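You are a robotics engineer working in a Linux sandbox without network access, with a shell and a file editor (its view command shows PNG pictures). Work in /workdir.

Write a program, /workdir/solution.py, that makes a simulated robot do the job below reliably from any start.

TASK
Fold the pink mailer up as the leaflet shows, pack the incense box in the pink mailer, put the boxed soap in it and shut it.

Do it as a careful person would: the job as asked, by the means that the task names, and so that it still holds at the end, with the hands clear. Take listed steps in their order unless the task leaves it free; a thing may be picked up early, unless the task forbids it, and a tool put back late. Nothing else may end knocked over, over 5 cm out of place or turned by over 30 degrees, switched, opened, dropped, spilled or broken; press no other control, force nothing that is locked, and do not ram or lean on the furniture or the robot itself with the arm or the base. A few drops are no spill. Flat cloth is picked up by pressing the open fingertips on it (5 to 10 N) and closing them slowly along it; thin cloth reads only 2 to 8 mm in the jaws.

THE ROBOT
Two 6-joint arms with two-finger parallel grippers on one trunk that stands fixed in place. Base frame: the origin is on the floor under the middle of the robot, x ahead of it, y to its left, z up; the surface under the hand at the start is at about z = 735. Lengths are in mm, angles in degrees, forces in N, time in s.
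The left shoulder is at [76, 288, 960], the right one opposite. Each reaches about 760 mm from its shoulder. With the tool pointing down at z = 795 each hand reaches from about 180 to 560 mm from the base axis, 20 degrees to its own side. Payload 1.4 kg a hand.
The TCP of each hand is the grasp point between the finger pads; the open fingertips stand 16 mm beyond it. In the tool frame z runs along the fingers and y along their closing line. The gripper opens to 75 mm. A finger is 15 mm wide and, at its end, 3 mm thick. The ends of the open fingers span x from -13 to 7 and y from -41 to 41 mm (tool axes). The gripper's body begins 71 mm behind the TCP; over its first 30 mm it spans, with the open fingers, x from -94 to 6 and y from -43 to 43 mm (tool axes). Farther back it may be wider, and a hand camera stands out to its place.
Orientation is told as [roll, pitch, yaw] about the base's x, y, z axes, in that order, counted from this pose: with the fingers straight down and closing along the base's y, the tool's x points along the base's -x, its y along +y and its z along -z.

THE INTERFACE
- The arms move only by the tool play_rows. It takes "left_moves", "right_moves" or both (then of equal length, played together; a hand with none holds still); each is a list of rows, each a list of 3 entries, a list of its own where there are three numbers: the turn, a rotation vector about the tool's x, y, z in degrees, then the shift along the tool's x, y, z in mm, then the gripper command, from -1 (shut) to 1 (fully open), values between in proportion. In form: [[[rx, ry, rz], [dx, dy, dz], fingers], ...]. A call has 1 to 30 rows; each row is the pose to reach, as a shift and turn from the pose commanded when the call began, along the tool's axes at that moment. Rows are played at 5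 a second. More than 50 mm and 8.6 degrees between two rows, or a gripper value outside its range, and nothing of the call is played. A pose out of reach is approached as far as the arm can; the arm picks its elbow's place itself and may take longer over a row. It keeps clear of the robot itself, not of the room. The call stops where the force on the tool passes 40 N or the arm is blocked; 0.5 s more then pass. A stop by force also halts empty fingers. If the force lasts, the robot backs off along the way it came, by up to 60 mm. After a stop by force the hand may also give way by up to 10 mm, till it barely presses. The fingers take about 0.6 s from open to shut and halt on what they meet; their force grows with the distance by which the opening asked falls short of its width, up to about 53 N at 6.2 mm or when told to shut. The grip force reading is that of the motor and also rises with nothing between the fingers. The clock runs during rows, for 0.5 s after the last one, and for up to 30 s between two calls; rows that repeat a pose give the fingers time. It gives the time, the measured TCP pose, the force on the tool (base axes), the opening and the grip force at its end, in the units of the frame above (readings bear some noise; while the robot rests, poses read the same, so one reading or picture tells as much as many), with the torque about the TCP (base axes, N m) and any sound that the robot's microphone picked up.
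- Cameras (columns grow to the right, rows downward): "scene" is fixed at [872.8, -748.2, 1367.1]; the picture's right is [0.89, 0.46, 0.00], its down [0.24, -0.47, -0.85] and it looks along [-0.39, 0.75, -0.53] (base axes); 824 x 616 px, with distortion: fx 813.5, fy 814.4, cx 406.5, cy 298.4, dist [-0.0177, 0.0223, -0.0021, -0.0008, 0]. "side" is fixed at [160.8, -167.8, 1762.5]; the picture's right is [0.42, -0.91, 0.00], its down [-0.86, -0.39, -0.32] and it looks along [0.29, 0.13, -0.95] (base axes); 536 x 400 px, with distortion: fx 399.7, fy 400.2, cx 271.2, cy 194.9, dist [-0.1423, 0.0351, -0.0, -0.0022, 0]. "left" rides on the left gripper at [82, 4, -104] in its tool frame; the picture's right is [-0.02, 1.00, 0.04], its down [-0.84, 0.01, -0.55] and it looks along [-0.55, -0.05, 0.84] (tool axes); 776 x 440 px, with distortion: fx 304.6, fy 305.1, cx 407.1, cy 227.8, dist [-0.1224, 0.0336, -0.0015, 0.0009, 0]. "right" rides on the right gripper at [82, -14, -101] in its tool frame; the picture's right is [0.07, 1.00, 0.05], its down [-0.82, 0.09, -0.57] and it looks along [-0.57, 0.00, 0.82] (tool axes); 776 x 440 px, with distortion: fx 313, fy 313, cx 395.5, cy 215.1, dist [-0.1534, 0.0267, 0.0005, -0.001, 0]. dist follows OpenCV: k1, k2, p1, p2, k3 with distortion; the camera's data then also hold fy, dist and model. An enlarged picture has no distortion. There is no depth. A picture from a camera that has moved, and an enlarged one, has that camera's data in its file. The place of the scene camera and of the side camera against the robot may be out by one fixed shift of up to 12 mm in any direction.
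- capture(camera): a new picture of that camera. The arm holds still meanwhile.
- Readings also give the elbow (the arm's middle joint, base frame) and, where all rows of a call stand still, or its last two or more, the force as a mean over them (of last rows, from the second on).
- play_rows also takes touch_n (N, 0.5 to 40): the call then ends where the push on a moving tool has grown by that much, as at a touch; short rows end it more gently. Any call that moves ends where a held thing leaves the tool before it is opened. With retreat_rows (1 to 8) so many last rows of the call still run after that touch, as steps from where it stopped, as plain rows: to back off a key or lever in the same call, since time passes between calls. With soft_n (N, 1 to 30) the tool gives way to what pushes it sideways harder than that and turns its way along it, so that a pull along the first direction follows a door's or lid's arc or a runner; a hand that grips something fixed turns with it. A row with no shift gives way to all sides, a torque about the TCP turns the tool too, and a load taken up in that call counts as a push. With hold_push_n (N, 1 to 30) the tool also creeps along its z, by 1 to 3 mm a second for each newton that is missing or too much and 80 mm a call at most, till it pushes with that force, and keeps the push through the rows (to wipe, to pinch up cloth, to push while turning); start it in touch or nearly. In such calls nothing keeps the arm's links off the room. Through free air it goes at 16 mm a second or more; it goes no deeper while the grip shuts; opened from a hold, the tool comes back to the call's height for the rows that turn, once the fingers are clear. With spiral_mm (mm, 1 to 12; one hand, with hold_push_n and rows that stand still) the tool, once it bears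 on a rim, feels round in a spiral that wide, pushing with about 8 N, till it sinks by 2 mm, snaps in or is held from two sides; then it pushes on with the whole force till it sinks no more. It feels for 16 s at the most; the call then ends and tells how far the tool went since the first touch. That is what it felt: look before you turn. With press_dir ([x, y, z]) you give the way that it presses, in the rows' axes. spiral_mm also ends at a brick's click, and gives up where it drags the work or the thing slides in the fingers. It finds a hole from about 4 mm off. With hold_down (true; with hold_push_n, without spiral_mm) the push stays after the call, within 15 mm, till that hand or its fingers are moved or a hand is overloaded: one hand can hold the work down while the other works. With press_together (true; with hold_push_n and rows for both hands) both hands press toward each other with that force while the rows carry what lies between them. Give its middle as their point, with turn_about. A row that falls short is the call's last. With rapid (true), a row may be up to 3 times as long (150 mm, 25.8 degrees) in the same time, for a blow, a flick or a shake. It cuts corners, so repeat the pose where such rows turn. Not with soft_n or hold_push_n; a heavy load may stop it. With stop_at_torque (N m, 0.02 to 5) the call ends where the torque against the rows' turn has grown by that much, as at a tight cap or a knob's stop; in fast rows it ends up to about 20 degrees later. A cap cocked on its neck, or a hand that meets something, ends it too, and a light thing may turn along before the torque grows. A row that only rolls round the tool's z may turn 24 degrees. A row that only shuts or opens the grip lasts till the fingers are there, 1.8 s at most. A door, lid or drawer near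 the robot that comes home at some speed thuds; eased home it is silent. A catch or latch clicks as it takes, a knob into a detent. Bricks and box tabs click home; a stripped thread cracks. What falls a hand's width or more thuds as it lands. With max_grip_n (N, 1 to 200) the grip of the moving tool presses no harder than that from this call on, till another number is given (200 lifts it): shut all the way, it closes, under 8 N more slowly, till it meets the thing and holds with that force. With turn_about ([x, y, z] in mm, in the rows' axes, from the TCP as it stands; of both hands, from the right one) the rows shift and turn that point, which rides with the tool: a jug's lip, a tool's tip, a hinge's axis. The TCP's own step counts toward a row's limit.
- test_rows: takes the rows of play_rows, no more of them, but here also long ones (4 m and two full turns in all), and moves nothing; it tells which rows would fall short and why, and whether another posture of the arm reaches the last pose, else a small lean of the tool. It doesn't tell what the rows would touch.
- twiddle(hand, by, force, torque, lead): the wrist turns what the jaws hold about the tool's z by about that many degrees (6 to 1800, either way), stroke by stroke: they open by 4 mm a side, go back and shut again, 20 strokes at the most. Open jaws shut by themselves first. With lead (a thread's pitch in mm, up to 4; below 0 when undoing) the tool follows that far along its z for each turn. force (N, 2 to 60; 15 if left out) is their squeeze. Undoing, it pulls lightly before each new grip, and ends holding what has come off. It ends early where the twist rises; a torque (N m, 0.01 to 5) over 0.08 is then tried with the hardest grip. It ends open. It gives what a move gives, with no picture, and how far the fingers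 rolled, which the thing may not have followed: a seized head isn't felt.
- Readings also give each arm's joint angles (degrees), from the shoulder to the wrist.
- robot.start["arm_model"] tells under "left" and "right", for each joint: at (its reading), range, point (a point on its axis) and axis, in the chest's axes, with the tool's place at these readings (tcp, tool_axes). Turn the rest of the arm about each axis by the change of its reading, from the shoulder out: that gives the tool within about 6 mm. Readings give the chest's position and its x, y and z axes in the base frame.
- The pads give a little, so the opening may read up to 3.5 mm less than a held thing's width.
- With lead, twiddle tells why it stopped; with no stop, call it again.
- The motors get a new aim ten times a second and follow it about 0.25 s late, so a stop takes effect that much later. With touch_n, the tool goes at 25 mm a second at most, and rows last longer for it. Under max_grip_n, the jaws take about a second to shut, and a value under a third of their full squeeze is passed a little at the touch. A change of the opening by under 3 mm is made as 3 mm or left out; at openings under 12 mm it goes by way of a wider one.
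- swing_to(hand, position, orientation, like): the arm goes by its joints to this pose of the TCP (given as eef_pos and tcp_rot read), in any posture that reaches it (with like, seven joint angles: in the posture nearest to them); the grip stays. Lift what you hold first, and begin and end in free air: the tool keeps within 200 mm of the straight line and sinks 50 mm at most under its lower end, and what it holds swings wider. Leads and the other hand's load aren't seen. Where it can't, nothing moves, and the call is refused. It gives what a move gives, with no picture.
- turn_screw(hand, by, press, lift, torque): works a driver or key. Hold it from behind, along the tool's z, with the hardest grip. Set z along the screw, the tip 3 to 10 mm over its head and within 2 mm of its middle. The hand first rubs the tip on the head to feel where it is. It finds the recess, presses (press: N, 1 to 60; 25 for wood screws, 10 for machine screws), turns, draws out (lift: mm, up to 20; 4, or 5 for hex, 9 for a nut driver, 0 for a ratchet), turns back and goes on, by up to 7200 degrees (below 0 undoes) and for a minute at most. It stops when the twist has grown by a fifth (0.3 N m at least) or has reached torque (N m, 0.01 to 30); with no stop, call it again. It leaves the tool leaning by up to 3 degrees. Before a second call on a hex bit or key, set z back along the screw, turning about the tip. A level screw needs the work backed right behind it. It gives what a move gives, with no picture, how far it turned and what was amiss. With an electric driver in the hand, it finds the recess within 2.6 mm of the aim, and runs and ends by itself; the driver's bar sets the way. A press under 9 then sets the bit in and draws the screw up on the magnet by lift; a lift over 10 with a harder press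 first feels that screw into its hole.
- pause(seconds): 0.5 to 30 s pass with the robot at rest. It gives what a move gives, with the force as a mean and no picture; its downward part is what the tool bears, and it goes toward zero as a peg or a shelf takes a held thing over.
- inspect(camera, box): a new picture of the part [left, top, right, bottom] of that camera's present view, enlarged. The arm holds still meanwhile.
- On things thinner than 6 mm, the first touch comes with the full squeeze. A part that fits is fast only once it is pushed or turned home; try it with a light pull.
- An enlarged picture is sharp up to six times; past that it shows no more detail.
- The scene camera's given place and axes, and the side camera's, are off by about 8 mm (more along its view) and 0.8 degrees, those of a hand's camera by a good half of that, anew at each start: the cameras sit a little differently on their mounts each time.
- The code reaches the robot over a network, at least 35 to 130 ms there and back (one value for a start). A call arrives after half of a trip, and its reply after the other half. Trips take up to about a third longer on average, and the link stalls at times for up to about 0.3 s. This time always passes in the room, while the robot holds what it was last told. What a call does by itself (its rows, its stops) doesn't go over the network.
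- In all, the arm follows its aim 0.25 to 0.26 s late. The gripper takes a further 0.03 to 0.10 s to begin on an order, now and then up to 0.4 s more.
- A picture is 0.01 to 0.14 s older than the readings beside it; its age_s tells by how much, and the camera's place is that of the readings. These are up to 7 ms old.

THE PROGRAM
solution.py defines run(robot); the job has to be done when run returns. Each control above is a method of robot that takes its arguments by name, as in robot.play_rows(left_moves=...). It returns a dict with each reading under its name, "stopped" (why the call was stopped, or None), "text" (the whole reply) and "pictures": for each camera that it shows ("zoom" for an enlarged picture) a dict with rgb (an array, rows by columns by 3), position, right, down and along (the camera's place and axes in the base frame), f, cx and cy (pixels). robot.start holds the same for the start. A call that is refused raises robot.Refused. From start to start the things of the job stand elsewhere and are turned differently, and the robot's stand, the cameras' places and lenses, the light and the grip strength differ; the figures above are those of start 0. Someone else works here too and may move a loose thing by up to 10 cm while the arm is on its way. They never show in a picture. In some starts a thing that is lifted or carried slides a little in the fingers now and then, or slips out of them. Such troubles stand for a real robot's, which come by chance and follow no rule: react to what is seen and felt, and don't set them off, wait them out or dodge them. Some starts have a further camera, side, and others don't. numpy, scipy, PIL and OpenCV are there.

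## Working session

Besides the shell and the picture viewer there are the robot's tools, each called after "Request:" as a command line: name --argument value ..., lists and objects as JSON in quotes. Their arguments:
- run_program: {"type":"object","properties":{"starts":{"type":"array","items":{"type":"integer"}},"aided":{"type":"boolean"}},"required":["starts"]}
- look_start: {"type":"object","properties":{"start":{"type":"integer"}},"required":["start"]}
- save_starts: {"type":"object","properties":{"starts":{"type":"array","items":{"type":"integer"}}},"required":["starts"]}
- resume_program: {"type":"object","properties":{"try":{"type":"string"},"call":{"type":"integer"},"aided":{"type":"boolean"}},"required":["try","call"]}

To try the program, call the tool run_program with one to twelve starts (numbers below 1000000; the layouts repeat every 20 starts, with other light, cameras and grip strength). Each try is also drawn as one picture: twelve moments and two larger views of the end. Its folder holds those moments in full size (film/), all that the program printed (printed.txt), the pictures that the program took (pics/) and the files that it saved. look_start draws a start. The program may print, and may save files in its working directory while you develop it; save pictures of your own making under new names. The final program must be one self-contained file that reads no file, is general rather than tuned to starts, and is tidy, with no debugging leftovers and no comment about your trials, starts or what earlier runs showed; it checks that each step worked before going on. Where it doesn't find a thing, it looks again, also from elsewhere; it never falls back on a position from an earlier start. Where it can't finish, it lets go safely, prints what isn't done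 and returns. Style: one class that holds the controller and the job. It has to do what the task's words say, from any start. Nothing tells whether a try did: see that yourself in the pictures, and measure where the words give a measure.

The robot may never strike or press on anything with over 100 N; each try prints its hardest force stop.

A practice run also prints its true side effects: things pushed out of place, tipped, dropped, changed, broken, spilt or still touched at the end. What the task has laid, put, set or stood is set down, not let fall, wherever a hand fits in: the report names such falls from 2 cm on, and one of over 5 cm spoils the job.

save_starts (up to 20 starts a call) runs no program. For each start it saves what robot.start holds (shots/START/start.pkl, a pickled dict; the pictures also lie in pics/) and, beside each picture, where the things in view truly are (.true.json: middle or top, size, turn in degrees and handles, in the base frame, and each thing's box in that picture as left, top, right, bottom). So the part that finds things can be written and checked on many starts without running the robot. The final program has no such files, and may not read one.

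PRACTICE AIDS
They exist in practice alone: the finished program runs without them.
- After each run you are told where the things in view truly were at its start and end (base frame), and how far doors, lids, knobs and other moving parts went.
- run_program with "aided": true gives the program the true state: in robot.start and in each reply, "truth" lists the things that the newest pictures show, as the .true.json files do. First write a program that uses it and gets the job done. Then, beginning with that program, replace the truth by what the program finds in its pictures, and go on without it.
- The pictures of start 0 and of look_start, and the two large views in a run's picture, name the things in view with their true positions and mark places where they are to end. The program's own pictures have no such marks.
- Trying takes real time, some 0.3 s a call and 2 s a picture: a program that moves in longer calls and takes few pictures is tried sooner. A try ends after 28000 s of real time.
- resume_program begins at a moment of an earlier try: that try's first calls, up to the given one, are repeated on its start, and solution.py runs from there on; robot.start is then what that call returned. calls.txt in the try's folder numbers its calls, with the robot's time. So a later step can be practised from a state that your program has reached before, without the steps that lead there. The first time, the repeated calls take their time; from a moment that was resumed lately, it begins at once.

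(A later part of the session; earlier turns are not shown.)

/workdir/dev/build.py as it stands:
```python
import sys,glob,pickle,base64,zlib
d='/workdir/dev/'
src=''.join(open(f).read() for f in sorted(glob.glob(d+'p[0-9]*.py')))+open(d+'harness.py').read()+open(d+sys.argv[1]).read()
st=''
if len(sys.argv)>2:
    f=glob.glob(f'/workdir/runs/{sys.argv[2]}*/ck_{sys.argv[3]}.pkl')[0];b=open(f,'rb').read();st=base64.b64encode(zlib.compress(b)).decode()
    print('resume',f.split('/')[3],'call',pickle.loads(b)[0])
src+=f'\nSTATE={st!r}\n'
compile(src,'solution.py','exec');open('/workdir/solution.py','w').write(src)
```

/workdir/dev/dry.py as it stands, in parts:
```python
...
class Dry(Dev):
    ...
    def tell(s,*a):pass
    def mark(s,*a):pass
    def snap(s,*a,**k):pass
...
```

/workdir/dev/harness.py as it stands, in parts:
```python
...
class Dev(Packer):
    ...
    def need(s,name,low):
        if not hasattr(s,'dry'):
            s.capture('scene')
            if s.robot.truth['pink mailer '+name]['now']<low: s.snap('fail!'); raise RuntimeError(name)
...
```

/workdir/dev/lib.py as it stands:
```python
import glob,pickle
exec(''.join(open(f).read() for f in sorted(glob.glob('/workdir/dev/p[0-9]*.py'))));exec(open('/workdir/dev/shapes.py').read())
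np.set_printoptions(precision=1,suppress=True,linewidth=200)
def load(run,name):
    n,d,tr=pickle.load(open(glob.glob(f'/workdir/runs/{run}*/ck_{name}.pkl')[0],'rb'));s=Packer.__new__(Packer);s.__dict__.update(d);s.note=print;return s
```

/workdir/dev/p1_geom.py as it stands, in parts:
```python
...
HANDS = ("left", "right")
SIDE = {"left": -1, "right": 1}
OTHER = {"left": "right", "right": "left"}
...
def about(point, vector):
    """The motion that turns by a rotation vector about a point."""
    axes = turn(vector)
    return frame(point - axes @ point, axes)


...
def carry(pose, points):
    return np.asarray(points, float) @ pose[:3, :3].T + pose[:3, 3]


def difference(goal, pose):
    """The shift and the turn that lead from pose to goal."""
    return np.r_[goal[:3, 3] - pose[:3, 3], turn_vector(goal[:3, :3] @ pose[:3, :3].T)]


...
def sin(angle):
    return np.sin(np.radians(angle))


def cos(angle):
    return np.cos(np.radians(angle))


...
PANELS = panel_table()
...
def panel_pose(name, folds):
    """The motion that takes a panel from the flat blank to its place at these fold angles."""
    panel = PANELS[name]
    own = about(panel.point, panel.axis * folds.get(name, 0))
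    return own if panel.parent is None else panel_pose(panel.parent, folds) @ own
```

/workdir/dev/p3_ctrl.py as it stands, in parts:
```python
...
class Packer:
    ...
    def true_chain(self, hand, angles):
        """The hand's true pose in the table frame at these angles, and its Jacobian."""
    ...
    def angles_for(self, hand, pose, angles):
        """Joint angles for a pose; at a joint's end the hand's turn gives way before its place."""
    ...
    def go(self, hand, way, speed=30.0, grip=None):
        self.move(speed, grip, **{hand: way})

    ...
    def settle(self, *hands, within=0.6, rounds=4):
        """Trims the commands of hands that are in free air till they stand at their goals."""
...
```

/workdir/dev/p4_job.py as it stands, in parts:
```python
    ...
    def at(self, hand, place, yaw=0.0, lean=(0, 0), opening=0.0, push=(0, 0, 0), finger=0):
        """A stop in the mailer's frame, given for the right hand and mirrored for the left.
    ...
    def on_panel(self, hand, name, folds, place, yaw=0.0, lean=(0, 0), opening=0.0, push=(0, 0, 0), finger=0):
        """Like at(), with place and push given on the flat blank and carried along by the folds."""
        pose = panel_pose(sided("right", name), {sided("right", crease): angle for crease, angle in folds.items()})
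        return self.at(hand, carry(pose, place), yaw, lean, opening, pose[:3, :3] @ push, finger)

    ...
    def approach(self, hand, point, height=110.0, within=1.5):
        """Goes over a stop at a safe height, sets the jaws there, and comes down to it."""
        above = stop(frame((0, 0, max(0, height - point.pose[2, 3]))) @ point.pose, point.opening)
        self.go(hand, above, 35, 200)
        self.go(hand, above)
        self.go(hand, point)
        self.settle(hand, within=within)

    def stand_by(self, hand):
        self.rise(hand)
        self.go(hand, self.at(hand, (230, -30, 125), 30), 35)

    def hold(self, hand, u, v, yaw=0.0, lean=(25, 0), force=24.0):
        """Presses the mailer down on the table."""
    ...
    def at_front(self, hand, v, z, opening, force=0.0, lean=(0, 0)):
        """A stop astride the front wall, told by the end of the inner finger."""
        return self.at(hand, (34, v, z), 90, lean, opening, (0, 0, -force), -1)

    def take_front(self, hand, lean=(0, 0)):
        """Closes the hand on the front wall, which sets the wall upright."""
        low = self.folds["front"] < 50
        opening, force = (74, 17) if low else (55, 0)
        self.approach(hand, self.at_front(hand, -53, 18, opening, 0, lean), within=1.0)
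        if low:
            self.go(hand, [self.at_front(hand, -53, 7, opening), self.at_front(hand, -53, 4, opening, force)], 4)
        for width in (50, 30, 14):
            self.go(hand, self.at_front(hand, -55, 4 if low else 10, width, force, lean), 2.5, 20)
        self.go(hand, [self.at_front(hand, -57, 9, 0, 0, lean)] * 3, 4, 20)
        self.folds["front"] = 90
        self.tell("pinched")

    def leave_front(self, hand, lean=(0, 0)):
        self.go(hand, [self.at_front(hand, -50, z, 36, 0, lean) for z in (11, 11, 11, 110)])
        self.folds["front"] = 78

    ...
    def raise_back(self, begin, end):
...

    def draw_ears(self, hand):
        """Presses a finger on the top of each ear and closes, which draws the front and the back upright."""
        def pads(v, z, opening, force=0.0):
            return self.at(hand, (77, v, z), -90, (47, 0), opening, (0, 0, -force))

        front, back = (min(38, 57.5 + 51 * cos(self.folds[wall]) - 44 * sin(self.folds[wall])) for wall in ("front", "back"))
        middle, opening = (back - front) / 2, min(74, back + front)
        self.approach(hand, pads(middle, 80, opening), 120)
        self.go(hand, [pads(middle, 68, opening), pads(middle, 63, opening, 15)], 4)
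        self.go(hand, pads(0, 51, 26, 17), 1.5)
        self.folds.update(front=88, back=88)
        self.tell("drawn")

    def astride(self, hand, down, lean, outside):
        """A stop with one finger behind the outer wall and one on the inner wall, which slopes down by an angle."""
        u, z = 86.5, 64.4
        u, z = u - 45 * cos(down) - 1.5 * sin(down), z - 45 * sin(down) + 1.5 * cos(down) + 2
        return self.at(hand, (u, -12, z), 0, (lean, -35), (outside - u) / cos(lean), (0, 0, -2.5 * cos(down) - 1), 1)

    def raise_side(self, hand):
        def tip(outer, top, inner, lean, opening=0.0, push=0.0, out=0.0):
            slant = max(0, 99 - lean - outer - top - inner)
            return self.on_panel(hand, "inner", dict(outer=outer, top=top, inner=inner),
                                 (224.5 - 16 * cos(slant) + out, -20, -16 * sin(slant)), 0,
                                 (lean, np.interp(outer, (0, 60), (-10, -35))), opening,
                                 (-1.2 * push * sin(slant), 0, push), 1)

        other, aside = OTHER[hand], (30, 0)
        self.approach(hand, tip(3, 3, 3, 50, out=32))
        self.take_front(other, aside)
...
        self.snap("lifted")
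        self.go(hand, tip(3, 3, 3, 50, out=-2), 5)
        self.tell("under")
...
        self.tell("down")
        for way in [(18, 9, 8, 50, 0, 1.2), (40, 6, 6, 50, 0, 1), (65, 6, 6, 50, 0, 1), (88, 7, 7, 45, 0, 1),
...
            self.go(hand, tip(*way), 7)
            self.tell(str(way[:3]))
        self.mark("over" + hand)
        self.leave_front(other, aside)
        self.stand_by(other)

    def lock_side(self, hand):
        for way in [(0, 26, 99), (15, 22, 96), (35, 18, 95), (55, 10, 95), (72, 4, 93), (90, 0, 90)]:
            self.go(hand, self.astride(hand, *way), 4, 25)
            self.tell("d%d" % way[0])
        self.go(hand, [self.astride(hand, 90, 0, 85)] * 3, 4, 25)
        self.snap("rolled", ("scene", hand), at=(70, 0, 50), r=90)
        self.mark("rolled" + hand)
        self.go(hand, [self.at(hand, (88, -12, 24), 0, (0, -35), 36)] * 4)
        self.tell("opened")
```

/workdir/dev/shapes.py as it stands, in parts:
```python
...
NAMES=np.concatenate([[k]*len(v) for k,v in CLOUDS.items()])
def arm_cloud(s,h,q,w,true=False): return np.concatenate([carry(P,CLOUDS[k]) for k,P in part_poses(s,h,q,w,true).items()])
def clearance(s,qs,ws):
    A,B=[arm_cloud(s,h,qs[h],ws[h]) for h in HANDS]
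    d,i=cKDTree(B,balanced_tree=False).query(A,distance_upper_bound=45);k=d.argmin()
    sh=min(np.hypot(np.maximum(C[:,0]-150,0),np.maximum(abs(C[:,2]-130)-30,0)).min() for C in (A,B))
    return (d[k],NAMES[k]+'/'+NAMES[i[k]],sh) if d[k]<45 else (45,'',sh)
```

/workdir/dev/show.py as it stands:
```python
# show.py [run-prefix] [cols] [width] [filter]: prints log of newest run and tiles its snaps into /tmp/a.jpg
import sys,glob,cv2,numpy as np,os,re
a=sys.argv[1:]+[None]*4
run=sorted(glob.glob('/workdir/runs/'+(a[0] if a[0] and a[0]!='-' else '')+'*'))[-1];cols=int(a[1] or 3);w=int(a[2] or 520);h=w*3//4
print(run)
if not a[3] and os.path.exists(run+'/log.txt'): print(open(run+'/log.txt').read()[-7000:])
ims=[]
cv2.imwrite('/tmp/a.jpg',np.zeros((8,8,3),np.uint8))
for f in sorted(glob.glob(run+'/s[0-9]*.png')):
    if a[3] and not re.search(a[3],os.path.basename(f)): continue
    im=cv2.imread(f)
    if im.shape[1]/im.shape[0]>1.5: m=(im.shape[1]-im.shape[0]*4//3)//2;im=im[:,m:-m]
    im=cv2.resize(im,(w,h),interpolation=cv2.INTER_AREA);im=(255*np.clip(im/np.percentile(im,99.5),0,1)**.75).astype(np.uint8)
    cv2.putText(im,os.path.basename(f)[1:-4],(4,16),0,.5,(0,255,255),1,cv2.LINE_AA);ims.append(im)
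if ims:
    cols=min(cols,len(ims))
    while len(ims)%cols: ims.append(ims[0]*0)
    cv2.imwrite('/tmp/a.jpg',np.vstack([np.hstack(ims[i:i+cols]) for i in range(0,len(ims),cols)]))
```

View /tmp/a.jpg

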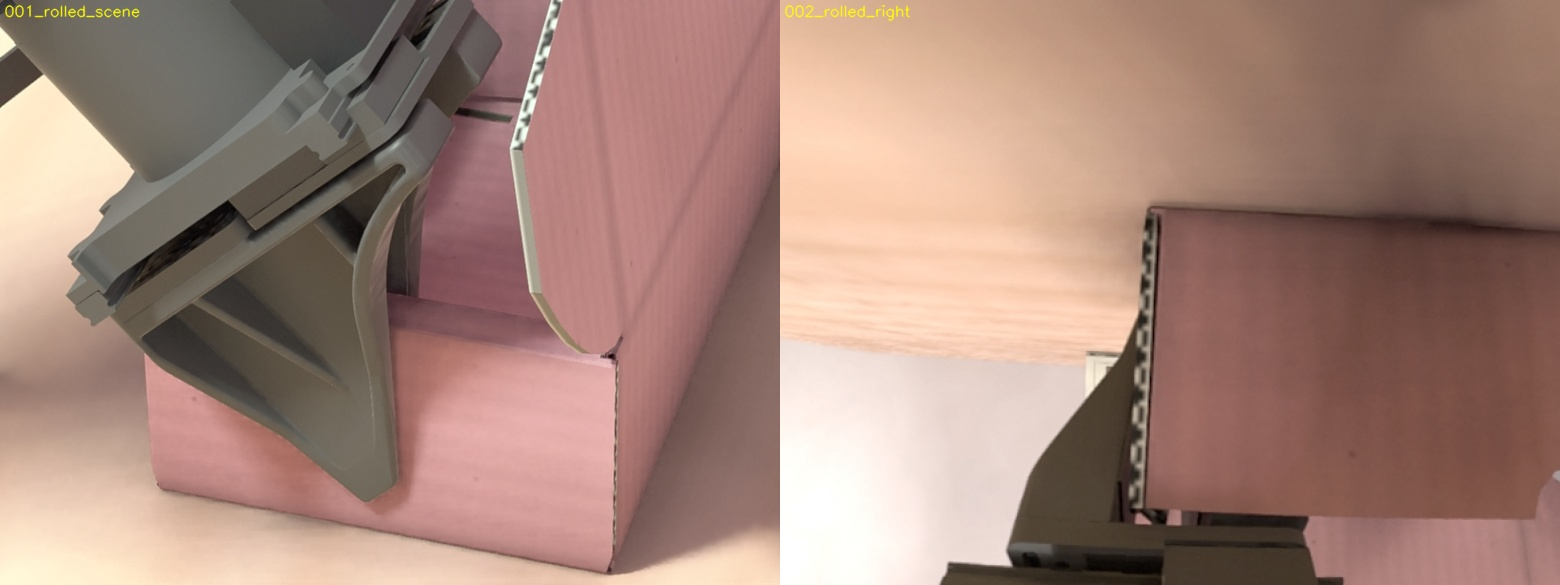

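```bash
cd /workdir && python3 - <<'E'
p='dev/p4_job.py';s=open(p).read()
a=s.index('    def draw_ears(')
s=s[:a]+'''    def astride(self, hand, down, lean, outside):
        """A stop with one finger behind the outer wall and one on the inner wall, which slopes down by an angle."""
        u, z = 87 - 45 * cos(down) - 1.5 * sin(down), 70 - 45 * sin(down) + 1.5 * cos(down)
        return self.at(hand, (u, 25, z), 0, (lean, -47), (outside - u) / cos(lean), (0, 0, -2.5 * cos(down) - 1), 1)

    def raise_side(self, hand):
        def tip(outer, top, inner, lean, opening=0.0, push=0.0, out=0.0):
            slant = max(0, 99 - lean - outer - top - inner)
            return self.on_panel(hand, "inner", dict(outer=outer, top=top, inner=inner),
                                 (224.5 - 16 * cos(slant) + out, np.interp(outer, (30, 85), (-20, 25)), -16 * sin(slant)), 0,
                                 (lean, np.interp(outer, (0, 85), (-10, -47))), opening,
                                 (-1.2 * push * sin(slant), 0, push), 1)

        other, aside = OTHER[hand], (30, 0)
        self.take_front(other, aside)
        self.raise_back(self.folds["back"] - 8, 93)
        self.folds["back"] = 79
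        self.stand_by(hand)
        self.mark("upright")
        self.approach(hand, tip(3, 3, 3, 50, out=32))
        self.go(other, self.at_front(other, -50, 49, 0, 0, aside), 8)
        self.go(hand, tip(3, 3, 3, 50, out=-2), 5)
        self.go(other, [self.at_front(other, -57, 9, 0, force, aside) for force in (0, 10)], 8)
        self.tell("down")
        for way in [(18, 9, 8, 50, 0, 1.2), (40, 6, 6, 50, 0, 1), (65, 6, 6, 50, 0, 1), (88, 7, 7, 45, 0, 1),
                    (91, 20, 16, 40, 64, 2), (91, 46, 15, 32, 66, 2)]:
            self.go(hand, tip(*way), 7)
            self.tell(str(way[:3]))
        self.mark("over" + hand)

    def lock_side(self, hand):
        def deep(u, z, opening, force=0.0):
            return self.at(hand, (u, 25, z), 0, (0, -47), opening, (0, 0, -force))

        for way in [(0, 26, 99), (15, 22, 96), (35, 18, 95), (55, 10, 95), (72, 4, 94)]:
            self.go(hand, self.astride(hand, *way), 4, 10)
            self.tell("d%d" % way[0])
        for way in [(88, 17, 14), (88, 14, 12, 8), (89, 13, 6, 16), (89, 12, 6, 24)]:
            self.go(hand, deep(*way), 3)
            self.tell(str(way))
        self.snap("rolled", ("scene", hand), at=(70, 0, 50), r=90)
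        self.mark("rolled" + hand)
        self.go(hand, [deep(88, 24, 36)] * 4)
        self.tell("opened")
'''
open(p,'w').write(s)
E
cat > dev/e.py <<'E'
def experiment(s):
    s.raise_side('right'); s.lock_side('right'); s.mark('locked')
E
cat > dev/d.sh <<'E'
python3 dev/dry.py $1 $2| sed -E 's/[LR]~(front|(left|right) (front|back) ear) [0-9]+ f. @[0-9/]+( \| )?//g' | grep -v ':: $' | cut -c1-230
E
python3 dev/build.py e.py 045 ears; sh dev/d.sh
```

```text
resume 045_start14 call 307
raise_back:834<raise_side:880 :: ik right -7 [ 7. 73. 18. 63. 36. 12.] @2/3
raise_back:836<raise_side:880 :: ik right -7 [10. 74. 18. 59. 37. 17.] @0/1 | R~tuck 4 f+ @0/1
raise_back:838<raise_side:880 :: ik right -6 [10. 73. 18. 62. 37. 15.] @0/1 | R~tuck 4 f+ @0/1
raise_back:838<raise_side:880 :: ik right -4 [11. 70. 18. 69. 38.  9.] @0/1 | R~tuck 3 f+ @0/1
raise_back:838<raise_side:880 :: R~tuck 0 f+ @0/1
raise_back:838<raise_side:880 :: R~tuck 3 f+ @0/1
raise_back:838<raise_side:880 :: R~tuck 5 f+ @0/1
raise_back:838<raise_side:880 :: L~tuck 0 wrist @0/1 | R~tuck 8 f+ @0/1
raise_back:841<raise_side:880 :: L~tuck 0 wrist @0/5 | R~tuck 2 f+ @0/5 | ik right -9 [ 9. 79. 18. 44. 41. 23.] @4/5
raise_back:843<raise_side:880 :: ik right -10 [-1. 78. 18. 55. 37.  9.] @0/1
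rise:715<stand_by:726 :: ik right -10 [-1. 78. 18. 55. 37.  9.] @1/2
stand_by:727<raise_side:882 :: ik right -7 [-1. 76. 18. 66. 42.  0.] @0/1
raise_side:891<experiment:987 :: R~right inner 9 f+ @0/1
lock_side:900<experiment:987 :: arms 19 f+/f+ @0/1 | 
lock_side:900<experiment:987 :: arms 20 f+/f+ @0/1 | 
dry: rows 219 calls 41
```

```bash
cd /workdir && cat >> dev/lib.py <<'E'
def _pc(p):
    g=np.stack(np.meshgrid(np.arange(-228,228,4.),np.arange(-122,294,4.)),-1).reshape(-1,2);o=p.outline[:,:2].astype(np.float32)
    g=g[np.all((g>=o.min(0))&(g<=o.max(0)),1)];g=[q for q in g if cv2.pointPolygonTest(o,tuple(q),False)>=0]
    for a,b in zip(o,np.roll(o,1,0)): g+=list(np.linspace(a,b,int(np.linalg.norm(a-b)/3)+2))
    return np.c_[np.array(g),np.full(len(g),1.5)]
PC={k:_pc(p) for k,p in PANELS.items()}
def check(s,folds,lim=25,**pts):
    qs={h:s.arms[h].angles for h in HANDS};ws={h:s.arms[h].opening for h in HANDS};o=[]
    for h,p in pts.items():
        qs[h]=s.angles_for(h,p.pose,qs[h])[0];ws[h]=p.opening;m=np.linalg.norm(difference(p.pose,s.true_chain(h,qs[h])[0]))
        o.append('%s q%s%s'%(h[0].upper(),qs[h].round().astype(int),' MISS %.0f'%m if m>1 else ''))
        A=arm_cloud(s,h,qs[h],ws[h],True);T=cKDTree(A)
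        if A[:,2].min()<lim:o.append('table %.0f %s'%(A[:,2].min(),NAMES[A[:,2].argmin()]))
        for k,v in PC.items():
            d,j=T.query(carry(s.mailer@panel_pose(k,folds),v),distance_upper_bound=lim);i=d.argmin()
            if d[i]<lim:o.append('%s %.0f %s'%(k,d[i],NAMES[j[i]]))
    c=clearance(s,qs,ws)
    if len(pts)>1 and c[0]<45:o.append('ARMS %.0f %s'%c[:2])
    if c[2]<55:o.append('SHELF %.0f'%c[2])
    return ' | '.join(o)
E
python3 - <<'E'
exec(open('/workdir/dev/lib.py').read())
s=load('045','ears');f=dict(s.folds,front=90,lid=0)
for back in (80,90):
  for u,roll in((34,0),(34,15),(34,30),(28,38),(20,45),(10,52)):
    print(back,u,roll,check(s,dict(f,back=back),40,left=s.at('left',(u,-57,9),90,(roll,0),0)))
E
```

```text
80 34 0 L q[ 45  48  86  45  88 -47] | table 9 f+ | floor 8 f- | front 1 f- | right front ear 34 f-
80 34 15 L q[ 40  39 102  28  77 -50] | table 7 f+ | floor 6 f- | front 1 f- | left front ear 34 f-
80 34 30 L q[ 35  34 114  13  64 -53] | table 6 f+ | floor 4 f+ | front 1 f- | left front ear 16 f+ | left back ear 39 body
80 28 38 L q[ 32  33 119   4  57 -53] | table 5 f+ | floor 4 f+ | front 1 f- | left front ear 10 f- | left back ear 34 body | left inner 39 cam
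80 20 45 L q[ 31  34 123  -5  51 -52] | table 5 f+ | floor 3 f+ | front 1 body | left front ear 6 body | left back ear 31 body | left outer 29 cam | left top 25 cam | left inner 20 cam
80 10 52 L q[ 29  35 125 -15  45 -49] | table 3 cam | floor 3 f+ | front 1 body | left front ear 2 body | left back ear 29 body | left outer 10 cam | left top 4 cam | left inner 2 cam
90 34 0 L q[ 45  48  86  45  88 -47] | table 9 f+ | floor 8 f- | front 1 f- | lid 28 wrist | tuck 25 wrist | right front ear 34 f- | right wing 37 wrist
90 34 15 L q[ 40  39 102  28  77 -50] | table 7 f+ | floor 6 f- | front 1 f- | lid 28 wrist | tuck 23 wrist | left front ear 34 f-
90 34 30 L q[ 35  34 114  13  64 -53] | table 6 f+ | floor 4 f+ | front 1 f- | lid 28 wrist | tuck 21 wrist | left front ear 16 f+
90 28 38 L q[ 32  33 119   4  57 -53] | table 5 f+ | floor 4 f+ | front 1 f- | lid 26 wrist | tuck 21 wrist | left front ear 10 f- | left back ear 34 body | left wing 34 wrist | left inner 39 cam
90 20 45 L q[ 31  34 123  -5  51 -52] | table 5 f+ | floor 3 f+ | front 1 body | lid 25 wrist | tuck 24 wrist | left front ear 6 body | left back ear 29 body | left wing 28 wrist | left outer 29 cam | left top 25 cam | left inner 20 cam
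90 10 52 L q[ 29  35 125 -15  45 -49] | table 3 cam | floor 3 f+ | front 1 body | lid 26 wrist | tuck 28 wrist | left front ear 2 body | left back ear 26 body | left wing 27 wrist | left outer 10 cam | left top 4 cam | left inner 2 cam
```

```bash
cd /workdir && python3 - <<'E'
p='dev/p4_job.py';s=open(p).read()
s=s.replace('''        self.take_front(other, aside)
        self.raise_back(self.folds["back"] - 8, 93)
        self.folds["back"] = 79
        self.stand_by(hand)
        self.mark("upright")
        self.approach(hand, tip(3, 3, 3, 50, out=32))
''','''        self.approach(hand, tip(3, 3, 3, 50, out=32))
        self.take_front(other, aside)
''')
s=s.replace('''    def astride(''','''    def straighten_back(self, hand):
        """Pushes the back wall upright again by the wing, as the ears have bent it outwards."""
        def tip(angle, u=116.0, push=0.0):
            return self.on_panel(hand, "wing", {"back": angle}, (u, 180, -4), -90, (50, 0), 0, (0, 0, push))

        behind = self.folds["back"] - 8
        self.go(hand, [tip(behind, 175), tip(behind)], 20)
        self.go(hand, [tip(80, push=0.5), tip(105, push=0.7), tip(105, push=0.7), tip(72)], 8)
        self.go(hand, tip(72, 175))
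        self.folds["back"] = 80

    def astride(''')
open(p,'w').write(s)
E
cat > dev/e.py <<'E'
def experiment(s):
    s.stand_by('left'); s.hold('left',140,-15,0,(30,0)); s.straighten_back('right'); s.stand_by('right'); s.stand_by('left'); s.snap('up'); s.mark('upright')
    s.raise_side('right'); s.lock_side('right'); s.mark('locked')
E
python3 dev/build.py e.py 045 ears; sh dev/d.sh
```

```text
resume 045_start14 call 307
straighten_back:871<experiment:994 :: ik right -4 [-1. 64. 43. 85. 59. 32.] @0/2 | R~right wing 2 f+ @1/2
straighten_back:872<experiment:994 :: R~right wing 1 f+ @0/4
rise:715<stand_by:726 :: L~left wing 9 body @1/2
raise_side:898<experiment:995 :: R~right inner 9 f+ @0/1
lock_side:907<experiment:995 :: arms 19 f+/f+ @0/1 | 
lock_side:907<experiment:995 :: arms 20 f+/f+ @0/1 | 
dry: rows 263 calls 41
```

Request:
resume_program --try "045_start14" --call 307 --aided true

```text
start 14: the program ran to its end; ended at 573 s after 51 calls; force stops 0; side effects: mailer front is still touched; mailer right side is still touched; mailer right inner is still touched; picture: runs/047_start14/film.png
truly, at the start (base frame, mm): pink mailer middle [419.0, -46.0, 745.0], turned -113.0 degrees; incense box middle [421.0, 310.0, 753.0], turned -90.0 degrees; pink mailer inside top [422.0, -47.0, 747.0], turned -113.0 degrees; boxed soap middle [439.0, -341.0, 754.0], turned -99.0 degrees; pink mailer left front ear middle [383.0, 96.0, 745.0], turned to -0.0 degrees (shut 90.0, open 0.0); pink mailer front wall middle [336.0, -10.0, 745.0], turned to 0.0 degrees (shut 90.0, open 0.0); pink mailer left outer wall middle [468.0, 69.0, 745.0], turned to -0.0 degrees (shut 90.0, open 0.0); pink mailer left wall top middle [482.0, 101.0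, 745.0], turned to 0.0 degrees (shut 90.0, open 0.0); pink mailer left inner wall middle [496.0, 133.0, 745.0], turned to 0.0 degrees (shut 90.0, open 0.0); pink mailer right front ear middle [291.0, -117.0, 745.0], turned to -0.0 degrees (shut 90.0, open 0.0); pink mailer left back ear middle [547.0, 26.0, 745.0], turned to 0.0 degrees (shut 90.0, open 0.0); pink mailer back wall middle [502.0, -82.0, 745.0], turned to -0.0 degrees (shut 90.0, open 0.0); pink mailer right outer wall middle [369.0, -160.0, 745.0], turned to -0.0 degrees (shut 90.0, open 0.0); pressing board middle [466.0, 69.0, 638.0], turned -89.0 degrees; pink mailer right wall top middle [355.0, -192.0, 745.0], turned to 0.0 degrees (shut 90.0, open 0.0); pink mailer right back ear middle [454.0, -188.0, 745.0], turned to 0.0 degrees (shut 90.0, open 0.0)
truly, at the end (base frame, mm): pink mailer middle [433.0, 8.0, 745.0], turned -89.0 degrees; incense box middle [421.0, 310.0, 753.0], turned -90.0 degrees; pink mailer inside top [437.0, 8.0, 747.0], turned -89.0 degrees; boxed soap middle [439.0, -341.0, 754.0], turned -99.0 degrees; pink mailer right inner wall middle [434.0, -64.0, 789.0], turned to 108.9 degrees (shut 90.0, open 0.0); pink mailer right outer wall middle [435.0, -86.0, 777.0], turned to 89.2 degrees (shut 90.0, open 0.0); pink mailer right wall top middle [435.0, -84.0, 811.0], turned to 34.3 degrees (shut 90.0, open 0.0); pink mailer right back ear middle [476.0, -82.0, 781.0], turned to 89.3 degrees (shut 90.0, open 0.0); pink mailer front wall middle [373.0, 7.0, 776.0], turned to 88.9 degrees (shut 90.0, open 0.0); pink mailer right front ear middle [401.0, -83.0, 776.0], turned to 89.5 degrees (shut 90.0, open 0.0); pink mailer left front ear middle [398.0, 101.0, 776.0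], turned to 82.1 degrees (shut 90.0, open 0.0); pink mailer back wall middle [500.0, 9.0, 776.0], turned to 75.6 degrees (shut 90.0, open 0.0); pink mailer left outer wall middle [431.0, 133.0, 745.0], turned to 0.3 degrees (shut 90.0, open 0.0); pink mailer right lid wing middle [516.0, -96.0, 864.0], turned to 1.4 degrees (shut 90.0, open 0.0); pink mailer left back ear middle [473.0, 102.0, 781.0], turned to 81.6 degrees (shut 90.0, open 0.0); pink mailer lid middle [514.0, 9.0, 863.0], turned to 7.6 degrees (shut 90.0, open 0.0)
truly, parts that move: pink mailer left front ear turns from 90 (shut) to 0 (open) degrees: -0 at the start, -0 to 82.2 on the way, 82.1 at the end; pink mailer front wall turns from 90 (shut) to 0 (open) degrees: 0 at the start, 0 to 89.7 on the way, 88.9 at the end; pink mailer left outer wall turns from 90 (shut) to 0 (open) degrees: -0 at the start, -0 to 0.3 on the way, 0.3 at the end; pink mailer left wall top turns from 90 (shut) to 0 (open) degrees: 0 at the start, 0 to 0.7 on the way, 0.7 at the end; pink mailer left inner wall turns from 90 (shut) to 0 (open) degrees: 0 at the start, 0 to 0 on the way, -0 at the end; pink mailer right front ear turns from 90 (shut) to 0 (open) degrees: -0 at the start, -0 to 90.1 on the way, 89.5 at the end; pink mailer left back ear turns from 90 (shut) to 0 (open) degrees: 0 at the start, 0 to 81.7 on the way, 81.6 at the end; pink mailer back wall turns from 90 (shut) to 0 (open) degrees: -0 at the start, -0 to 79.2 on the way, 75.6 at the end
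```

```bash
cd /workdir && python3 dev/show.py - 3 520 | grep -v '^a[0-9]' | cut -c1-220 | tail -28
```

```text
/workdir/runs/047_start14
up [424, 4, 745] y-90 t0 F:68? B:79? lid:8? tuck:1? Lfe:82 Lbe:82 Rfe:87 Rbe:80 Rw:2 | L -231.8,-30.5,126.5 e -1.8,-0.5,1.5 F -1,0,-1 w0.0 g41 | R 228.8,-27.7,123.4 e -1.2,2.3,-1.6 F 0,1,0 w0.0 g0
== mark upright call 322 t 521.1
pinched [429, 3, 745] y-90 t0 F:90 B:76 | L -31.9,-54.6,10.1 e 2.1,2.4,1.1 F -0,-1,1 w2.5 g20 | R 244.1,-24.2,5.4 e -0.9,-4.2,-1.2 F -0,-0,-0 w0.0 g0
down [430, 6, 745] y-90 t0 B:73 Ro:5 Rt:3 Ri:2 | L -35.6,-55.5,8.3 e -1.6,1.5,-0.7 F -1,1,15 w2.5 g21 | R 214.2,-21.7,1.7 e 2.8,-1.7,0.4 F 1,0,0 w0.0 g0
(18, 9, 8) Ro:16 Rt:11 Ri:10 | R 201.7,-20.4,45.2 e 1.8,-0.4,-0.8 F 1,1,-1 w0.0 g0
(40, 6, 6) Ro:38 Rt:9 Ri:8 | R 174.0,-16.3,78.7 e -1.4,-4.5,-3.1 F 1,1,-1 w0.0 g0
(65, 6, 6) Ro:65 Rt:7 Ri:6 | R 132.9,3.2,105.4 e -0.9,-5.4,-3.6 F 1,1,-1 w0.0 g0
(88, 7, 7) Rfe:90 Rbe:90 Ro:90 | R 86.4,22.3,113.5 e -0.5,-2.7,-2.4 F 1,-0,0 w0.0 g0
(91, 20, 16) Rbe:92 Rt:26 Ri:14 | R 87.5,23.2,86.4 e -0.6,-1.8,-1.1 F 2,0,2 w63.8 g0
(91, 46, 15) Rbe:96 Rt:50 | R 75.2,23.9,74.5 e -0.5,-1.1,0.3 F 1,-1,2 w66.8 g0
== mark overright call 346 t 559.8
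d0 Rbe:99 Rt:58 Ri:36 | R 72.7,22.6,53.4 e 2.2,-2.4,-4.2 F 1,-1,4 w63.8 g1
d15 Rbe:97 Rt:49 Ri:60 | R 69.8,22.6,46.4 e 0.3,-2.4,-2.8 F 2,-0,2 w57.1 g0
d35 Rbe:93 Rt:41 Ri:84 | R 71.8,23.5,37.9 e -0.4,-1.5,-0.0 F 1,-2,4 w47.7 g1
d55 Rbe:92 Rt:34 Ri:99 | R 73.9,24.1,36.8 e -3.6,-0.9,5.9 F 2,-5,8 w40.1 g6
d72 [430, 7, 745] y-90 t0 Rbe:90 Ro:89 Rt:32 Ri:104 | R 75.7,26.0,37.7 e -7.1,1.0,10.8 F 3,-6,8 w37.6 g8
(88, 17, 14) [434, 9, 745] y-88 t0 F:88 B:74 Ri:106 | L -36.2,-53.0,8.1 e -2.2,4.0,-0.9 F 1,0,7 w2.5 g21 | R 74.0,33.0,37.5 e -14.0,8.0,20.5 F 1,-7,11 w37.4 g9
(88, 14, 12, 8) Ri:107 | R 73.7,31.3,33.9 e -14.3,6.3,19.9 F 1,-4,13 w37.2 g7
(89, 13, 6, 16) Ri:108 | R 74.1,28.0,25.9 e -14.9,3.0,12.9 F 1,-4,23 w37.8 g10
(89, 12, 6, 24) B:75 Rt:34 | R 75.0,24.6,16.8 e -14.0,-0.4,4.8 F -1,1,23 w37.6 g9
rolled
== mark rolledright call 357 t 570.6
opened [433, 8, 745] y-89 t0 | R 73.2,32.2,30.7 e -14.8,7.2,6.7 F -2,1,-0 w37.6 g9
== mark locked call 358 t 572.7
real time 117 calls 358
```

```bash
cd /workdir
python3 - <<'E'
p='dev/p4_job.py';s=open(p).read()
a=s.index('    def straighten_back(');b=s.index('    def astride(')
s=s[:a]+'''    def at_side(self, hand, z, opening, force=0.0, tilt=0.0, u=90.0):
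        """A stop astride the ears or the side wall, with the mailer tilted about that side's foot."""
        point = self.at(hand, (u, 10, z), 0, (0, -40), opening, (0, 0, -force))
        point.pose = about(carry(self.mailer, (SIDE[hand] * 93, 0, 0)), SIDE[hand] * tilt * self.mailer[:3, 1]) @ point.pose
        return point

    def square_walls(self, hand):
        """Sets the back and the front upright; the other hand keeps them so by pinching both its ears."""
        def tip(angle, u=116.0, push=0.0):
            folds = {"back": angle, "lid": self.folds["lid"] + 2}
            return self.on_panel(hand, "wing", folds, (u, 180, -6), -90, (50, 0), 0, (0, 0, push))

        other = OTHER[hand]
        self.approach(other, self.at_side(other, 16, 44, u=93))
        self.go(other, self.at_side(other, 6, 22, 6), 4)
        behind = self.folds["back"] - 10
        self.go(hand, [tip(behind, 175), tip(behind)], 20)
        self.go(hand, [tip(80, push=0.3), tip(88, push=0.3)], 6)
        self.settle(hand, within=1.0)
        self.tell("pushed")
        self.go(other, [self.at_side(other, 9, 0)] * 5, 4, 25)
        self.go(other, [self.at_side(other, 6, 0, 10)] * 2, 4, 6)
        self.snap("clamped", ("scene", hand))
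        self.go(hand, [tip(75), tip(75, 175)])
        self.folds["back"] = 88
        self.stand_by(hand)
        self.take_front(hand, (30, -1))
        self.go(other, [self.at_side(other, 6, 0, 10)] * 3, 4, 30)
        self.leave_front(hand, (30, -1))
        self.folds["front"] = 88
        self.stand_by(hand)
        self.snap("square", ("scene", hand))

'''+s[b:]
s=s.replace('''        other, aside = OTHER[hand], (30, 0)
''','''        other = OTHER[hand]
''').replace('''        self.take_front(other, aside)
        self.go(other, self.at_front(other, -50, 49, 0, 0, aside), 8)
''','''        self.go(other, self.at_side(other, 9, 0, 0, 7), 3)
        self.snap("tilted")
''').replace('''[self.at_front(other, -57, 9, 0, force, aside) for force in (0, 10)], 8)''','''self.at_side(other, 7, 0, 8, -1), 3)''')
open(p,'w').write(s)
E
cat > dev/e.py <<'E'
def experiment(s):
    s.folds['lid']=7; s.stand_by('left'); s.square_walls('right'); s.mark('square'); s.need('back wall',82); s.need('front wall',82)
    s.raise_side('right'); s.lock_side('right'); s.mark('locked')
E
python3 dev/build.py e.py 045 ears; sh dev/d.sh
```

```text
resume 045_start14 call 307
square_walls:879<experiment:1016 :: L~left front ear 2 body @0/1 | 
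square_walls:881<experiment:1016 :: L~left front ear 2 body @0/2 | ik right -4 [-1. 64. 43. 85. 59. 32.] @0/2 | R~right wing 3 f+ @1/2
square_walls:882<experiment:1016 :: L~left front ear 2 body @0/2 | R~right wing 1 f+ @0/2
square_walls:888<experiment:1016 :: R~right wing 3 f- @0/2
approach:720<take_front:796 :: arms 9 wrist/f- @0/1
approach:721<take_front:796 :: arms 9 wrist/f- @0/1 | 
approach:722<take_front:796 :: arms 9 wrist/f- @0/1 | 
leave_front:806<square_walls:893 :: arms 6 wrist/f- @3/4
rise:715<stand_by:726 :: arms 7 wrist/f- @1/2 | 
raise_side:920<experiment:1017 :: R~right inner 9 f+ @0/1
dry: rows 255 calls 46
```

```bash
cd /workdir && python3 - <<'E'
exec(open('/workdir/dev/lib.py').read())
s=load('045','ears');f=dict(s.folds,front=90,lid=0,back=88)
for ll in (-40,-36):
 for roll in (30,36):
  for z in (9,50,80,110):
    print(ll,roll,z,check(s,f,0,left=s.at('left',(90,9,7),0,(0,ll),0),right=s.at('right',(34,-53,z),90,(roll,0),55,finger=-1)))
E
```

```text
-40 30 9 L q[ 36  32 124 -12 111  27] | R q[ 38  30 120   8  66 -46] | ARMS 25 wrist/wrist
-40 30 50 L q[ 36  32 124 -12 111  27] | R q[ 38  24 117  17  66 -46] | ARMS 33 wrist/body
-40 30 80 L q[ 36  32 124 -12 111  27] | R q[ 38  20 115  23  66 -46] | ARMS 17 wrist/f-
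-40 30 110 L q[ 36  32 124 -12 111  27] | R q[ 38  17 111  30  66 -46] | ARMS 7 wrist/f-
-40 36 9 L q[ 36  32 124 -12 111  27] | R q[ 35  30 124   1  60 -47] | ARMS 43 body/f-
-40 36 50 L q[ 36  32 124 -12 111  27] | R q[ 35  23 122  10  60 -47] | ARMS 41 wrist/f-
-40 36 80 L q[ 36  32 124 -12 111  27] | R q[ 35  19 120  17  60 -47] | ARMS 26 wrist/f-
-40 36 110 L q[ 36  32 124 -12 111  27] | R q[ 35  15 116  24  60 -47] | ARMS 17 wrist/f-
-36 30 9 L q[ 35  33 120  -5 108  28] | R q[ 38  30 120   8  66 -46] | ARMS 31 body/f-
-36 30 50 L q[ 35  33 120  -5 108  28] | R q[ 38  24 117  17  66 -46] | ARMS 33 wrist/wrist
-36 30 80 L q[ 35  33 120  -5 108  28] | R q[ 38  20 115  23  66 -46] | ARMS 22 wrist/f-
-36 30 110 L q[ 35  33 120  -5 108  28] | R q[ 38  17 111  30  66 -46] | ARMS 16 wrist/f-
-36 36 9 L q[ 35  33 120  -5 108  28] | R q[ 35  30 124   1  60 -47] | ARMS 43 body/f-
-36 36 50 L q[ 35  33 120  -5 108  28] | R q[ 35  23 122  10  60 -47] | ARMS 44 wrist/f-
-36 36 80 L q[ 35  33 120  -5 108  28] | R q[ 35  19 120  17  60 -47] | ARMS 31 wrist/f-
-36 36 110 L q[ 35  33 120  -5 108  28] | R q[ 35  15 116  24  60 -47] | ARMS 25 wrist/f-
```

```bash
cd /workdir && python3 - <<'E'
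p='dev/p4_job.py';s=open(p).read()
s=s.replace('(u, 10, z), 0, (0, -40)','(u, 9, z), 0, (0, -36)').replace('(30, -1)','(36, -1)').replace('self.at(hand, (34, v, z), 90','self.at(hand, (30, v, z), 90').replace('18, opening, 0, lean), within=1.0)','18, opening, 0, lean), 82, 1.0)').replace('(11, 11, 11, 110)','(11, 11, 11, 82)')
open(p,'w').write(s)
E
python3 dev/build.py e.py 045 ears; sh dev/d.sh
```

```text
resume 045_start14 call 307
square_walls:881<experiment:1016 :: ik right -4 [-1. 64. 43. 85. 59. 32.] @0/2 | R~right wing 3 f+ @1/2
square_walls:882<experiment:1016 :: R~right wing 1 f+ @0/2
square_walls:888<experiment:1016 :: R~right wing 3 f- @0/2
approach:722<take_front:796 :: arms 21 wrist/f- @0/1 | 
leave_front:806<square_walls:893 :: arms 18 wrist/f- @3/4
rise:715<stand_by:726 :: arms 22 wrist/f- @1/2
raise_side:920<experiment:1017 :: R~right inner 9 f+ @0/1
dry: rows 253 calls 46
```

Request:
resume_program --try "045_start14" --call 307 --aided true

```text
start 14: the program ran to its end; ended at 577 s after 66 calls; force stops 0; side effects: mailer is still touched; mailer left front ear is still touched; mailer left back ear is still touched; picture: runs/048_start14/film.png
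truly, at the start (base frame, mm): pink mailer middle [419.0, -46.0, 745.0], turned -113.0 degrees; incense box middle [421.0, 310.0, 753.0], turned -90.0 degrees; pink mailer inside top [422.0, -47.0, 747.0], turned -113.0 degrees; boxed soap middle [439.0, -341.0, 754.0], turned -99.0 degrees; pink mailer left front ear middle [383.0, 96.0, 745.0], turned to -0.0 degrees (shut 90.0, open 0.0); pink mailer front wall middle [336.0, -10.0, 745.0], turned to 0.0 degrees (shut 90.0, open 0.0); pink mailer left outer wall middle [468.0, 69.0, 745.0], turned to -0.0 degrees (shut 90.0, open 0.0); pink mailer left wall top middle [482.0, 101.0, 745.0], turned to 0.0 degrees (shut 90.0, open 0.0); pink mailer left inner wall middle [496.0, 133.0, 745.0], turned to 0.0 degrees (shut 90.0, open 0.0); pink mailer right front ear middle [291.0, -117.0, 745.0], turned to -0.0 degrees (shut 90.0, open 0.0); pink mailer left back ear middle [547.0, 26.0, 745.0], turned to 0.0 degrees (shut 90.0, open 0.0); pink mailer back wall middle [502.0, -82.0, 745.0], turned to -0.0 degrees (shut 90.0, open 0.0); pink mailer right outer wall middle [369.0, -160.0, 745.0], turned to -0.0 degrees (shut 90.0, open 0.0); pressing board middle [466.0, 69.0, 638.0], turned -89.0 degrees; pink mailer right wall top middle [355.0, -192.0, 745.0], turned to 0.0 degrees (shut 90.0, open 0.0); pink mailer right back ear middle [454.0, -188.0, 745.0], turned to 0.0 degrees (shut 90.0, open 0.0)
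truly, at the end (base frame, mm): pink mailer middle [426.0, 8.0, 745.0], turned -90.0 degrees; incense box middle [421.0, 310.0, 753.0], turned -90.0 degrees; pink mailer inside top [430.0, 8.0, 747.0], turned -90.0 degrees; boxed soap middle [439.0, -341.0, 754.0], turned -99.0 degrees; pink mailer right back ear middle [458.0, -87.0, 775.0], turned to 80.0 degrees (shut 90.0, open 0.0); pink mailer left front ear middle [392.0, 97.0, 776.0], turned to 91.4 degrees (shut 90.0, open 0.0); pink mailer left back ear middle [459.0, 97.0, 775.0], turned to 91.3 degrees (shut 90.0, open 0.0); pink mailer left outer wall middle [427.0, 133.0, 746.0], turned to 0.8 degrees (shut 90.0, open 0.0); pink mailer right outer wall middle [425.0, -117.0, 747.0], turned to 4.2 degrees (shut 90.0, open 0.0); pink mailer right front ear middle [389.0, -91.0, 776.0], turned to 69.8 degrees (shut 90.0, open 0.0); pink mailer right wall top middle [425.0, -152.0, 751.0], turned to 20.6 degrees (shut 90.0, open 0.0); pink mailer left wall top middle [427.0, 168.0, 746.0], turned to 0.7 degrees (shut 90.0, open 0.0); pink mailer right lid wing middle [477.0, -98.0, 866.0], turned to 1.4 degrees (shut 90.0, open 0.0); pink mailer right inner wall middle [424.0, -183.0, 765.0], turned to -1.1 degrees (shut 90.0, open 0.0); pink mailer back wall middle [485.0, 7.0, 777.0], turned to 89.7 degrees (shut 90.0, open 0.0); pink mailer front wall middle [365.0, 8.0, 776.0], turned to 87.5 degrees (shut 90.0, open 0.0)
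truly, parts that move: pink mailer left front ear turns from 90 (shut) to 0 (open) degrees: -0 at the start, -0 to 92.6 on the way, 91.4 at the end; pink mailer front wall turns from 90 (shut) to 0 (open) degrees: 0 at the start, 0 to 87.6 on the way, 87.5 at the end; pink mailer left outer wall turns from 90 (shut) to 0 (open) degrees: -0 at the start, -0 to 5.8 on the way, 0.8 at the end; pink mailer left wall top turns from 90 (shut) to 0 (open) degrees: 0 at the start, 0 to 0.7 on the way, 0.7 at the end; pink mailer left inner wall turns from 90 (shut) to 0 (open) degrees: 0 at the start, 0 to 0 on the way, -0 at the end; pink mailer right front ear turns from 90 (shut) to 0 (open) degrees: -0 at the start, -0 to 87 on the way, 69.8 at the end; pink mailer left back ear turns from 90 (shut) to 0 (open) degrees: 0 at the start, 0 to 92.1 on the way, 91.3 at the end; pink mailer back wall turns from 90 (shut) to 0 (open) degrees: -0 at the start, -0 to 90.3 on the way, 89.7 at the end
```

```bash
cd /workdir && python3 dev/show.py - 4 400 | grep -v '^a[0-9]' | cut -c1-220 | tail -34
```

```text
/workdir/runs/048_start14
pushed [424, 5, 745] y-90 t0 F:68 B:88 lid:7 tuck:1? Lfe:82 Lbe:82 Rfe:87? Rbe:80 Rw:1 | L -94.6,1.4,4.4 e -4.6,-7.6,-1.6 F -0,-2,8 w21.6 g0 | R 116.0,60.3,122.9 e -0.0,-1.3,-0.0 F 0,0,0 w0.0 g0
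clamped [424, 5, 745] y-91 t0 B:90 Lfe:92 Lbe:91 | L -90.5,5.1,3.5 e -0.5,-3.9,-2.5 F -1,-1,9 w2.7 g8
pinched [426, 4, 745] y-90 t0 F:88 | R 31.4,-58.9,9.5 e 1.4,-1.9,0.5 F 1,-1,-0 w2.5 g19
square | R 229.6,-30.5,124.6 e -0.4,-0.5,-0.4 F 1,-1,-0 w0.0 g21
== mark square call 344 t 542.2
tilted [428, 7, 755] y-90 t6 Lo:6 | L -92.4,8.6,7.0 e -1.3,-0.4,-2.3 F -0,-0,-0 w2.5 g28 | R 244.4,-20.9,6.5 e -0.6,-0.9,-0.1 F -0,-0,-0 w0.0 g21
down [426, 8, 745] y-90 t0 Lo:1 Ro:5 Rt:2 Ri:2 | L -92.9,4.9,4.2 e -3.0,-4.1,-2.8 F -2,-1,8 w2.5 g28 | R 213.1,-20.7,1.8 e 1.7,-0.7,0.5 F 1,0,-1 w0.0 g22
(18, 9, 8) Ro:17 Rt:10 Ri:9 | R 200.1,-19.7,46.2 e 0.2,0.3,0.2 F 1,1,0 w0.0 g21
(40, 6, 6) Ro:22 Rt:30 Ri:14 | R 177.8,-15.4,77.8 e 2.4,-3.6,-3.9 F 3,-1,0 w0.0 g21
(65, 6, 6) Rt:21 Ri:-1 | R 129.7,5.9,110.7 e -4.1,-2.8,1.8 F 0,0,1 w0.0 g21
(88, 7, 7) | R 82.5,23.5,117.6 e -4.4,-1.5,1.6 F 0,-0,1 w0.0 g21
(91, 20, 16) Ro:4 | R 83.3,18.8,83.6 e -4.8,-6.2,-3.9 F 1,-1,1 w64.0 g0
(91, 46, 15) | R 77.1,14.9,64.1 e 1.4,-10.1,-10.1 F 0,-1,0 w67.2 g0
== mark overright call 361 t 564.3
d0 | R 82.6,5.6,35.0 e 12.1,-19.4,-22.6 F 0,-1,0 w64.0 g0
d15 | R 81.6,6.3,26.9 e 12.1,-18.7,-22.2 F 1,-0,-0 w57.1 g0
d35 | R 82.8,7.2,18.3 e 10.6,-17.8,-19.7 F 2,-1,-0 w48.1 g0
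d55 | R 85.1,12.0,18.5 e 7.6,-13.0,-12.4 F -0,0,-1 w35.1 g0
d72 | R 87.4,17.1,19.1 e 4.6,-7.9,-7.8 F -1,0,0 w22.1 g0
(88, 17, 14) Rbe:82 | R 88.7,23.9,17.2 e 0.7,-1.1,0.2 F 1,-0,1 w13.2 g0
(88, 14, 12, 8) Rbe:80 | R 90.5,16.6,7.9 e 2.5,-8.4,-6.1 F 0,-0,8 w13.2 g0
(89, 13, 6, 16) Rbe:83 | R 92.7,13.4,3.6 e 3.7,-11.6,-9.4 F 1,1,21 w5.5 g3
(89, 12, 6, 24) Rbe:84 | R 91.0,7.3,-1.8 e 2.0,-17.7,-13.8 F 1,4,22 w5.0 g0
rolled
== mark rolledright call 372 t 575.2
opened Rfe:70 Rbe:80 | R 90.1,20.9,23.1 e 2.1,-4.1,-0.9 F 1,-0,-1 w35.9 g0
== mark locked call 373 t 577.3
real time 176 calls 373
```

```bash
cd /workdir
python3 - <<'E'
p='dev/p4_job.py';s=open(p).read()
s=s.replace('tilt=0.0, u=90.0):','tilt=0.0, v=9.0):').replace('(u, 9, z), 0, (0, -36)','(90 + opening / 15, v, z), 0, (0, -36)').replace('16, 44, u=93))','16, 44), 16)')
a=s.index('    def raise_side(');b=s.index('    def lock_side(')
s=s[:a]+'''    def under_side(self, hand, outer, top, inner, push=0.0, lean=50.0, opening=0.0, out=0.0):
        """A stop with the back of the inner finger under the end of the side's three panels."""
        slant = max(0, 99 - lean - outer - top - inner)
        return self.on_panel(hand, "inner", dict(outer=outer, top=top, inner=inner),
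                             (224.5 - 16 * cos(slant) + out, np.interp(outer, (30, 85), (-20, 25)), -16 * sin(slant)), 0,
                             (lean, np.interp(outer, (0, 85), (-10, -47))), opening,
                             (-1.2 * push * sin(slant), 0, push), 1)

    def lift_side(self, hand):
        other = OTHER[hand]
        self.approach(hand, self.under_side(hand, 3, 3, 3, out=32))
        self.go(other, [self.at_side(other, 9, 0, v=0)] * 5 + [self.at_side(other, 10, 0, 0, 7, v=0)], 3, 30)
        self.tell("tilted")
        self.go(hand, self.under_side(hand, 3, 3, 3, out=-2), 5)
        self.go(other, self.at_side(other, 7, 0, 8, -1, v=0), 3)
        self.tell("down")
        for way in [(18, 9, 8, 1.2), (40, 6, 6, 1), (65, 6, 6, 1), (89, 7, 7, 1, 45)]:
            self.go(hand, self.under_side(hand, *way), 7)
            self.tell(str(way[:3]))

    def first_side(self, hand):
        other = OTHER[hand]
        self.approach(other, self.at_side(other, 16, 44, v=0))
        self.lift_side(hand)
        self.go(hand, [self.under_side(hand, 65, 2, 2), self.under_side(hand, 35, 0, 0, out=30)], 12)
        self.stand_by(hand)
        self.folds[hand + " outer"] = 45
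        self.mark("raised")
        self.square_walls(hand)
        self.mark("square")
        self.approach(hand, self.under_side(hand, 30, 0, 0, out=35))
        self.go(hand, [self.under_side(hand, *way) for way in [(35, 0, 0), (65, 4, 4, 0.5), (88, 7, 7, 1, 45)]], 8)

'''+s[b:]
s=s.replace('''        for way in [(0, 26, 99), (15''','''        for way in [(91, 20, 16, 2, 40, 64), (91, 46, 15, 2, 32, 66)]:
            self.go(hand, self.under_side(hand, *way), 7)
            self.tell(str(way[:3]))
        for way in [(0, 26, 99), (15''')
open(p,'w').write(s)
E
cat > dev/e.py <<'E'
def experiment(s):
    s.folds['lid']=7; s.stand_by('left'); s.first_side('right'); s.need('back wall',82); s.need('front wall',82); s.need('right outer wall',80)
    s.mark('up'); s.lock_side('right'); s.mark('locked')
E
python3 dev/build.py e.py 045 ears; sh dev/d.sh
```

```text
resume 045_start14 call 307
lift_side:920<first_side:926 :: R~right inner 9 f+ @0/1
first_side:927<experiment:1031 :: R~right inner 8 f+ @0/2
square_walls:881<first_side:931 :: R~right wing 3 f+ @1/2
square_walls:882<first_side:931 :: R~right wing 1 f+ @0/2
square_walls:888<first_side:931 :: R~right wing 3 f- @0/2
approach:722<take_front:796 :: arms 21 wrist/f- @0/1 | 
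take_front:800<square_walls:891 :: R~right inner 3 cam @0/1
take_front:800<square_walls:891 :: R~right inner 1 cam @0/1 | 
take_front:801<square_walls:891 :: R~right inner 1 cam @0/3
square_walls:892<first_side:931 :: R~right inner 1 cam @0/3 | 
leave_front:806<square_walls:893 :: R~right inner 0 cam @3/4 | arms 18 wrist/f- @3/4
rise:715<stand_by:726 :: arms 22 wrist/f- @1/2
first_side:934<experiment:1031 :: R~right inner 6 f+ @1/3
lock_side:944<experiment:1032 :: R~right inner 0 f- @0/1 | R~right outer 2 f- @0/1 | R~right top 1 f- @0/1 | 
lock_side:951<experiment:1032 :: R~right outer 4 f- @0/4
dry: rows 323 calls 56
```

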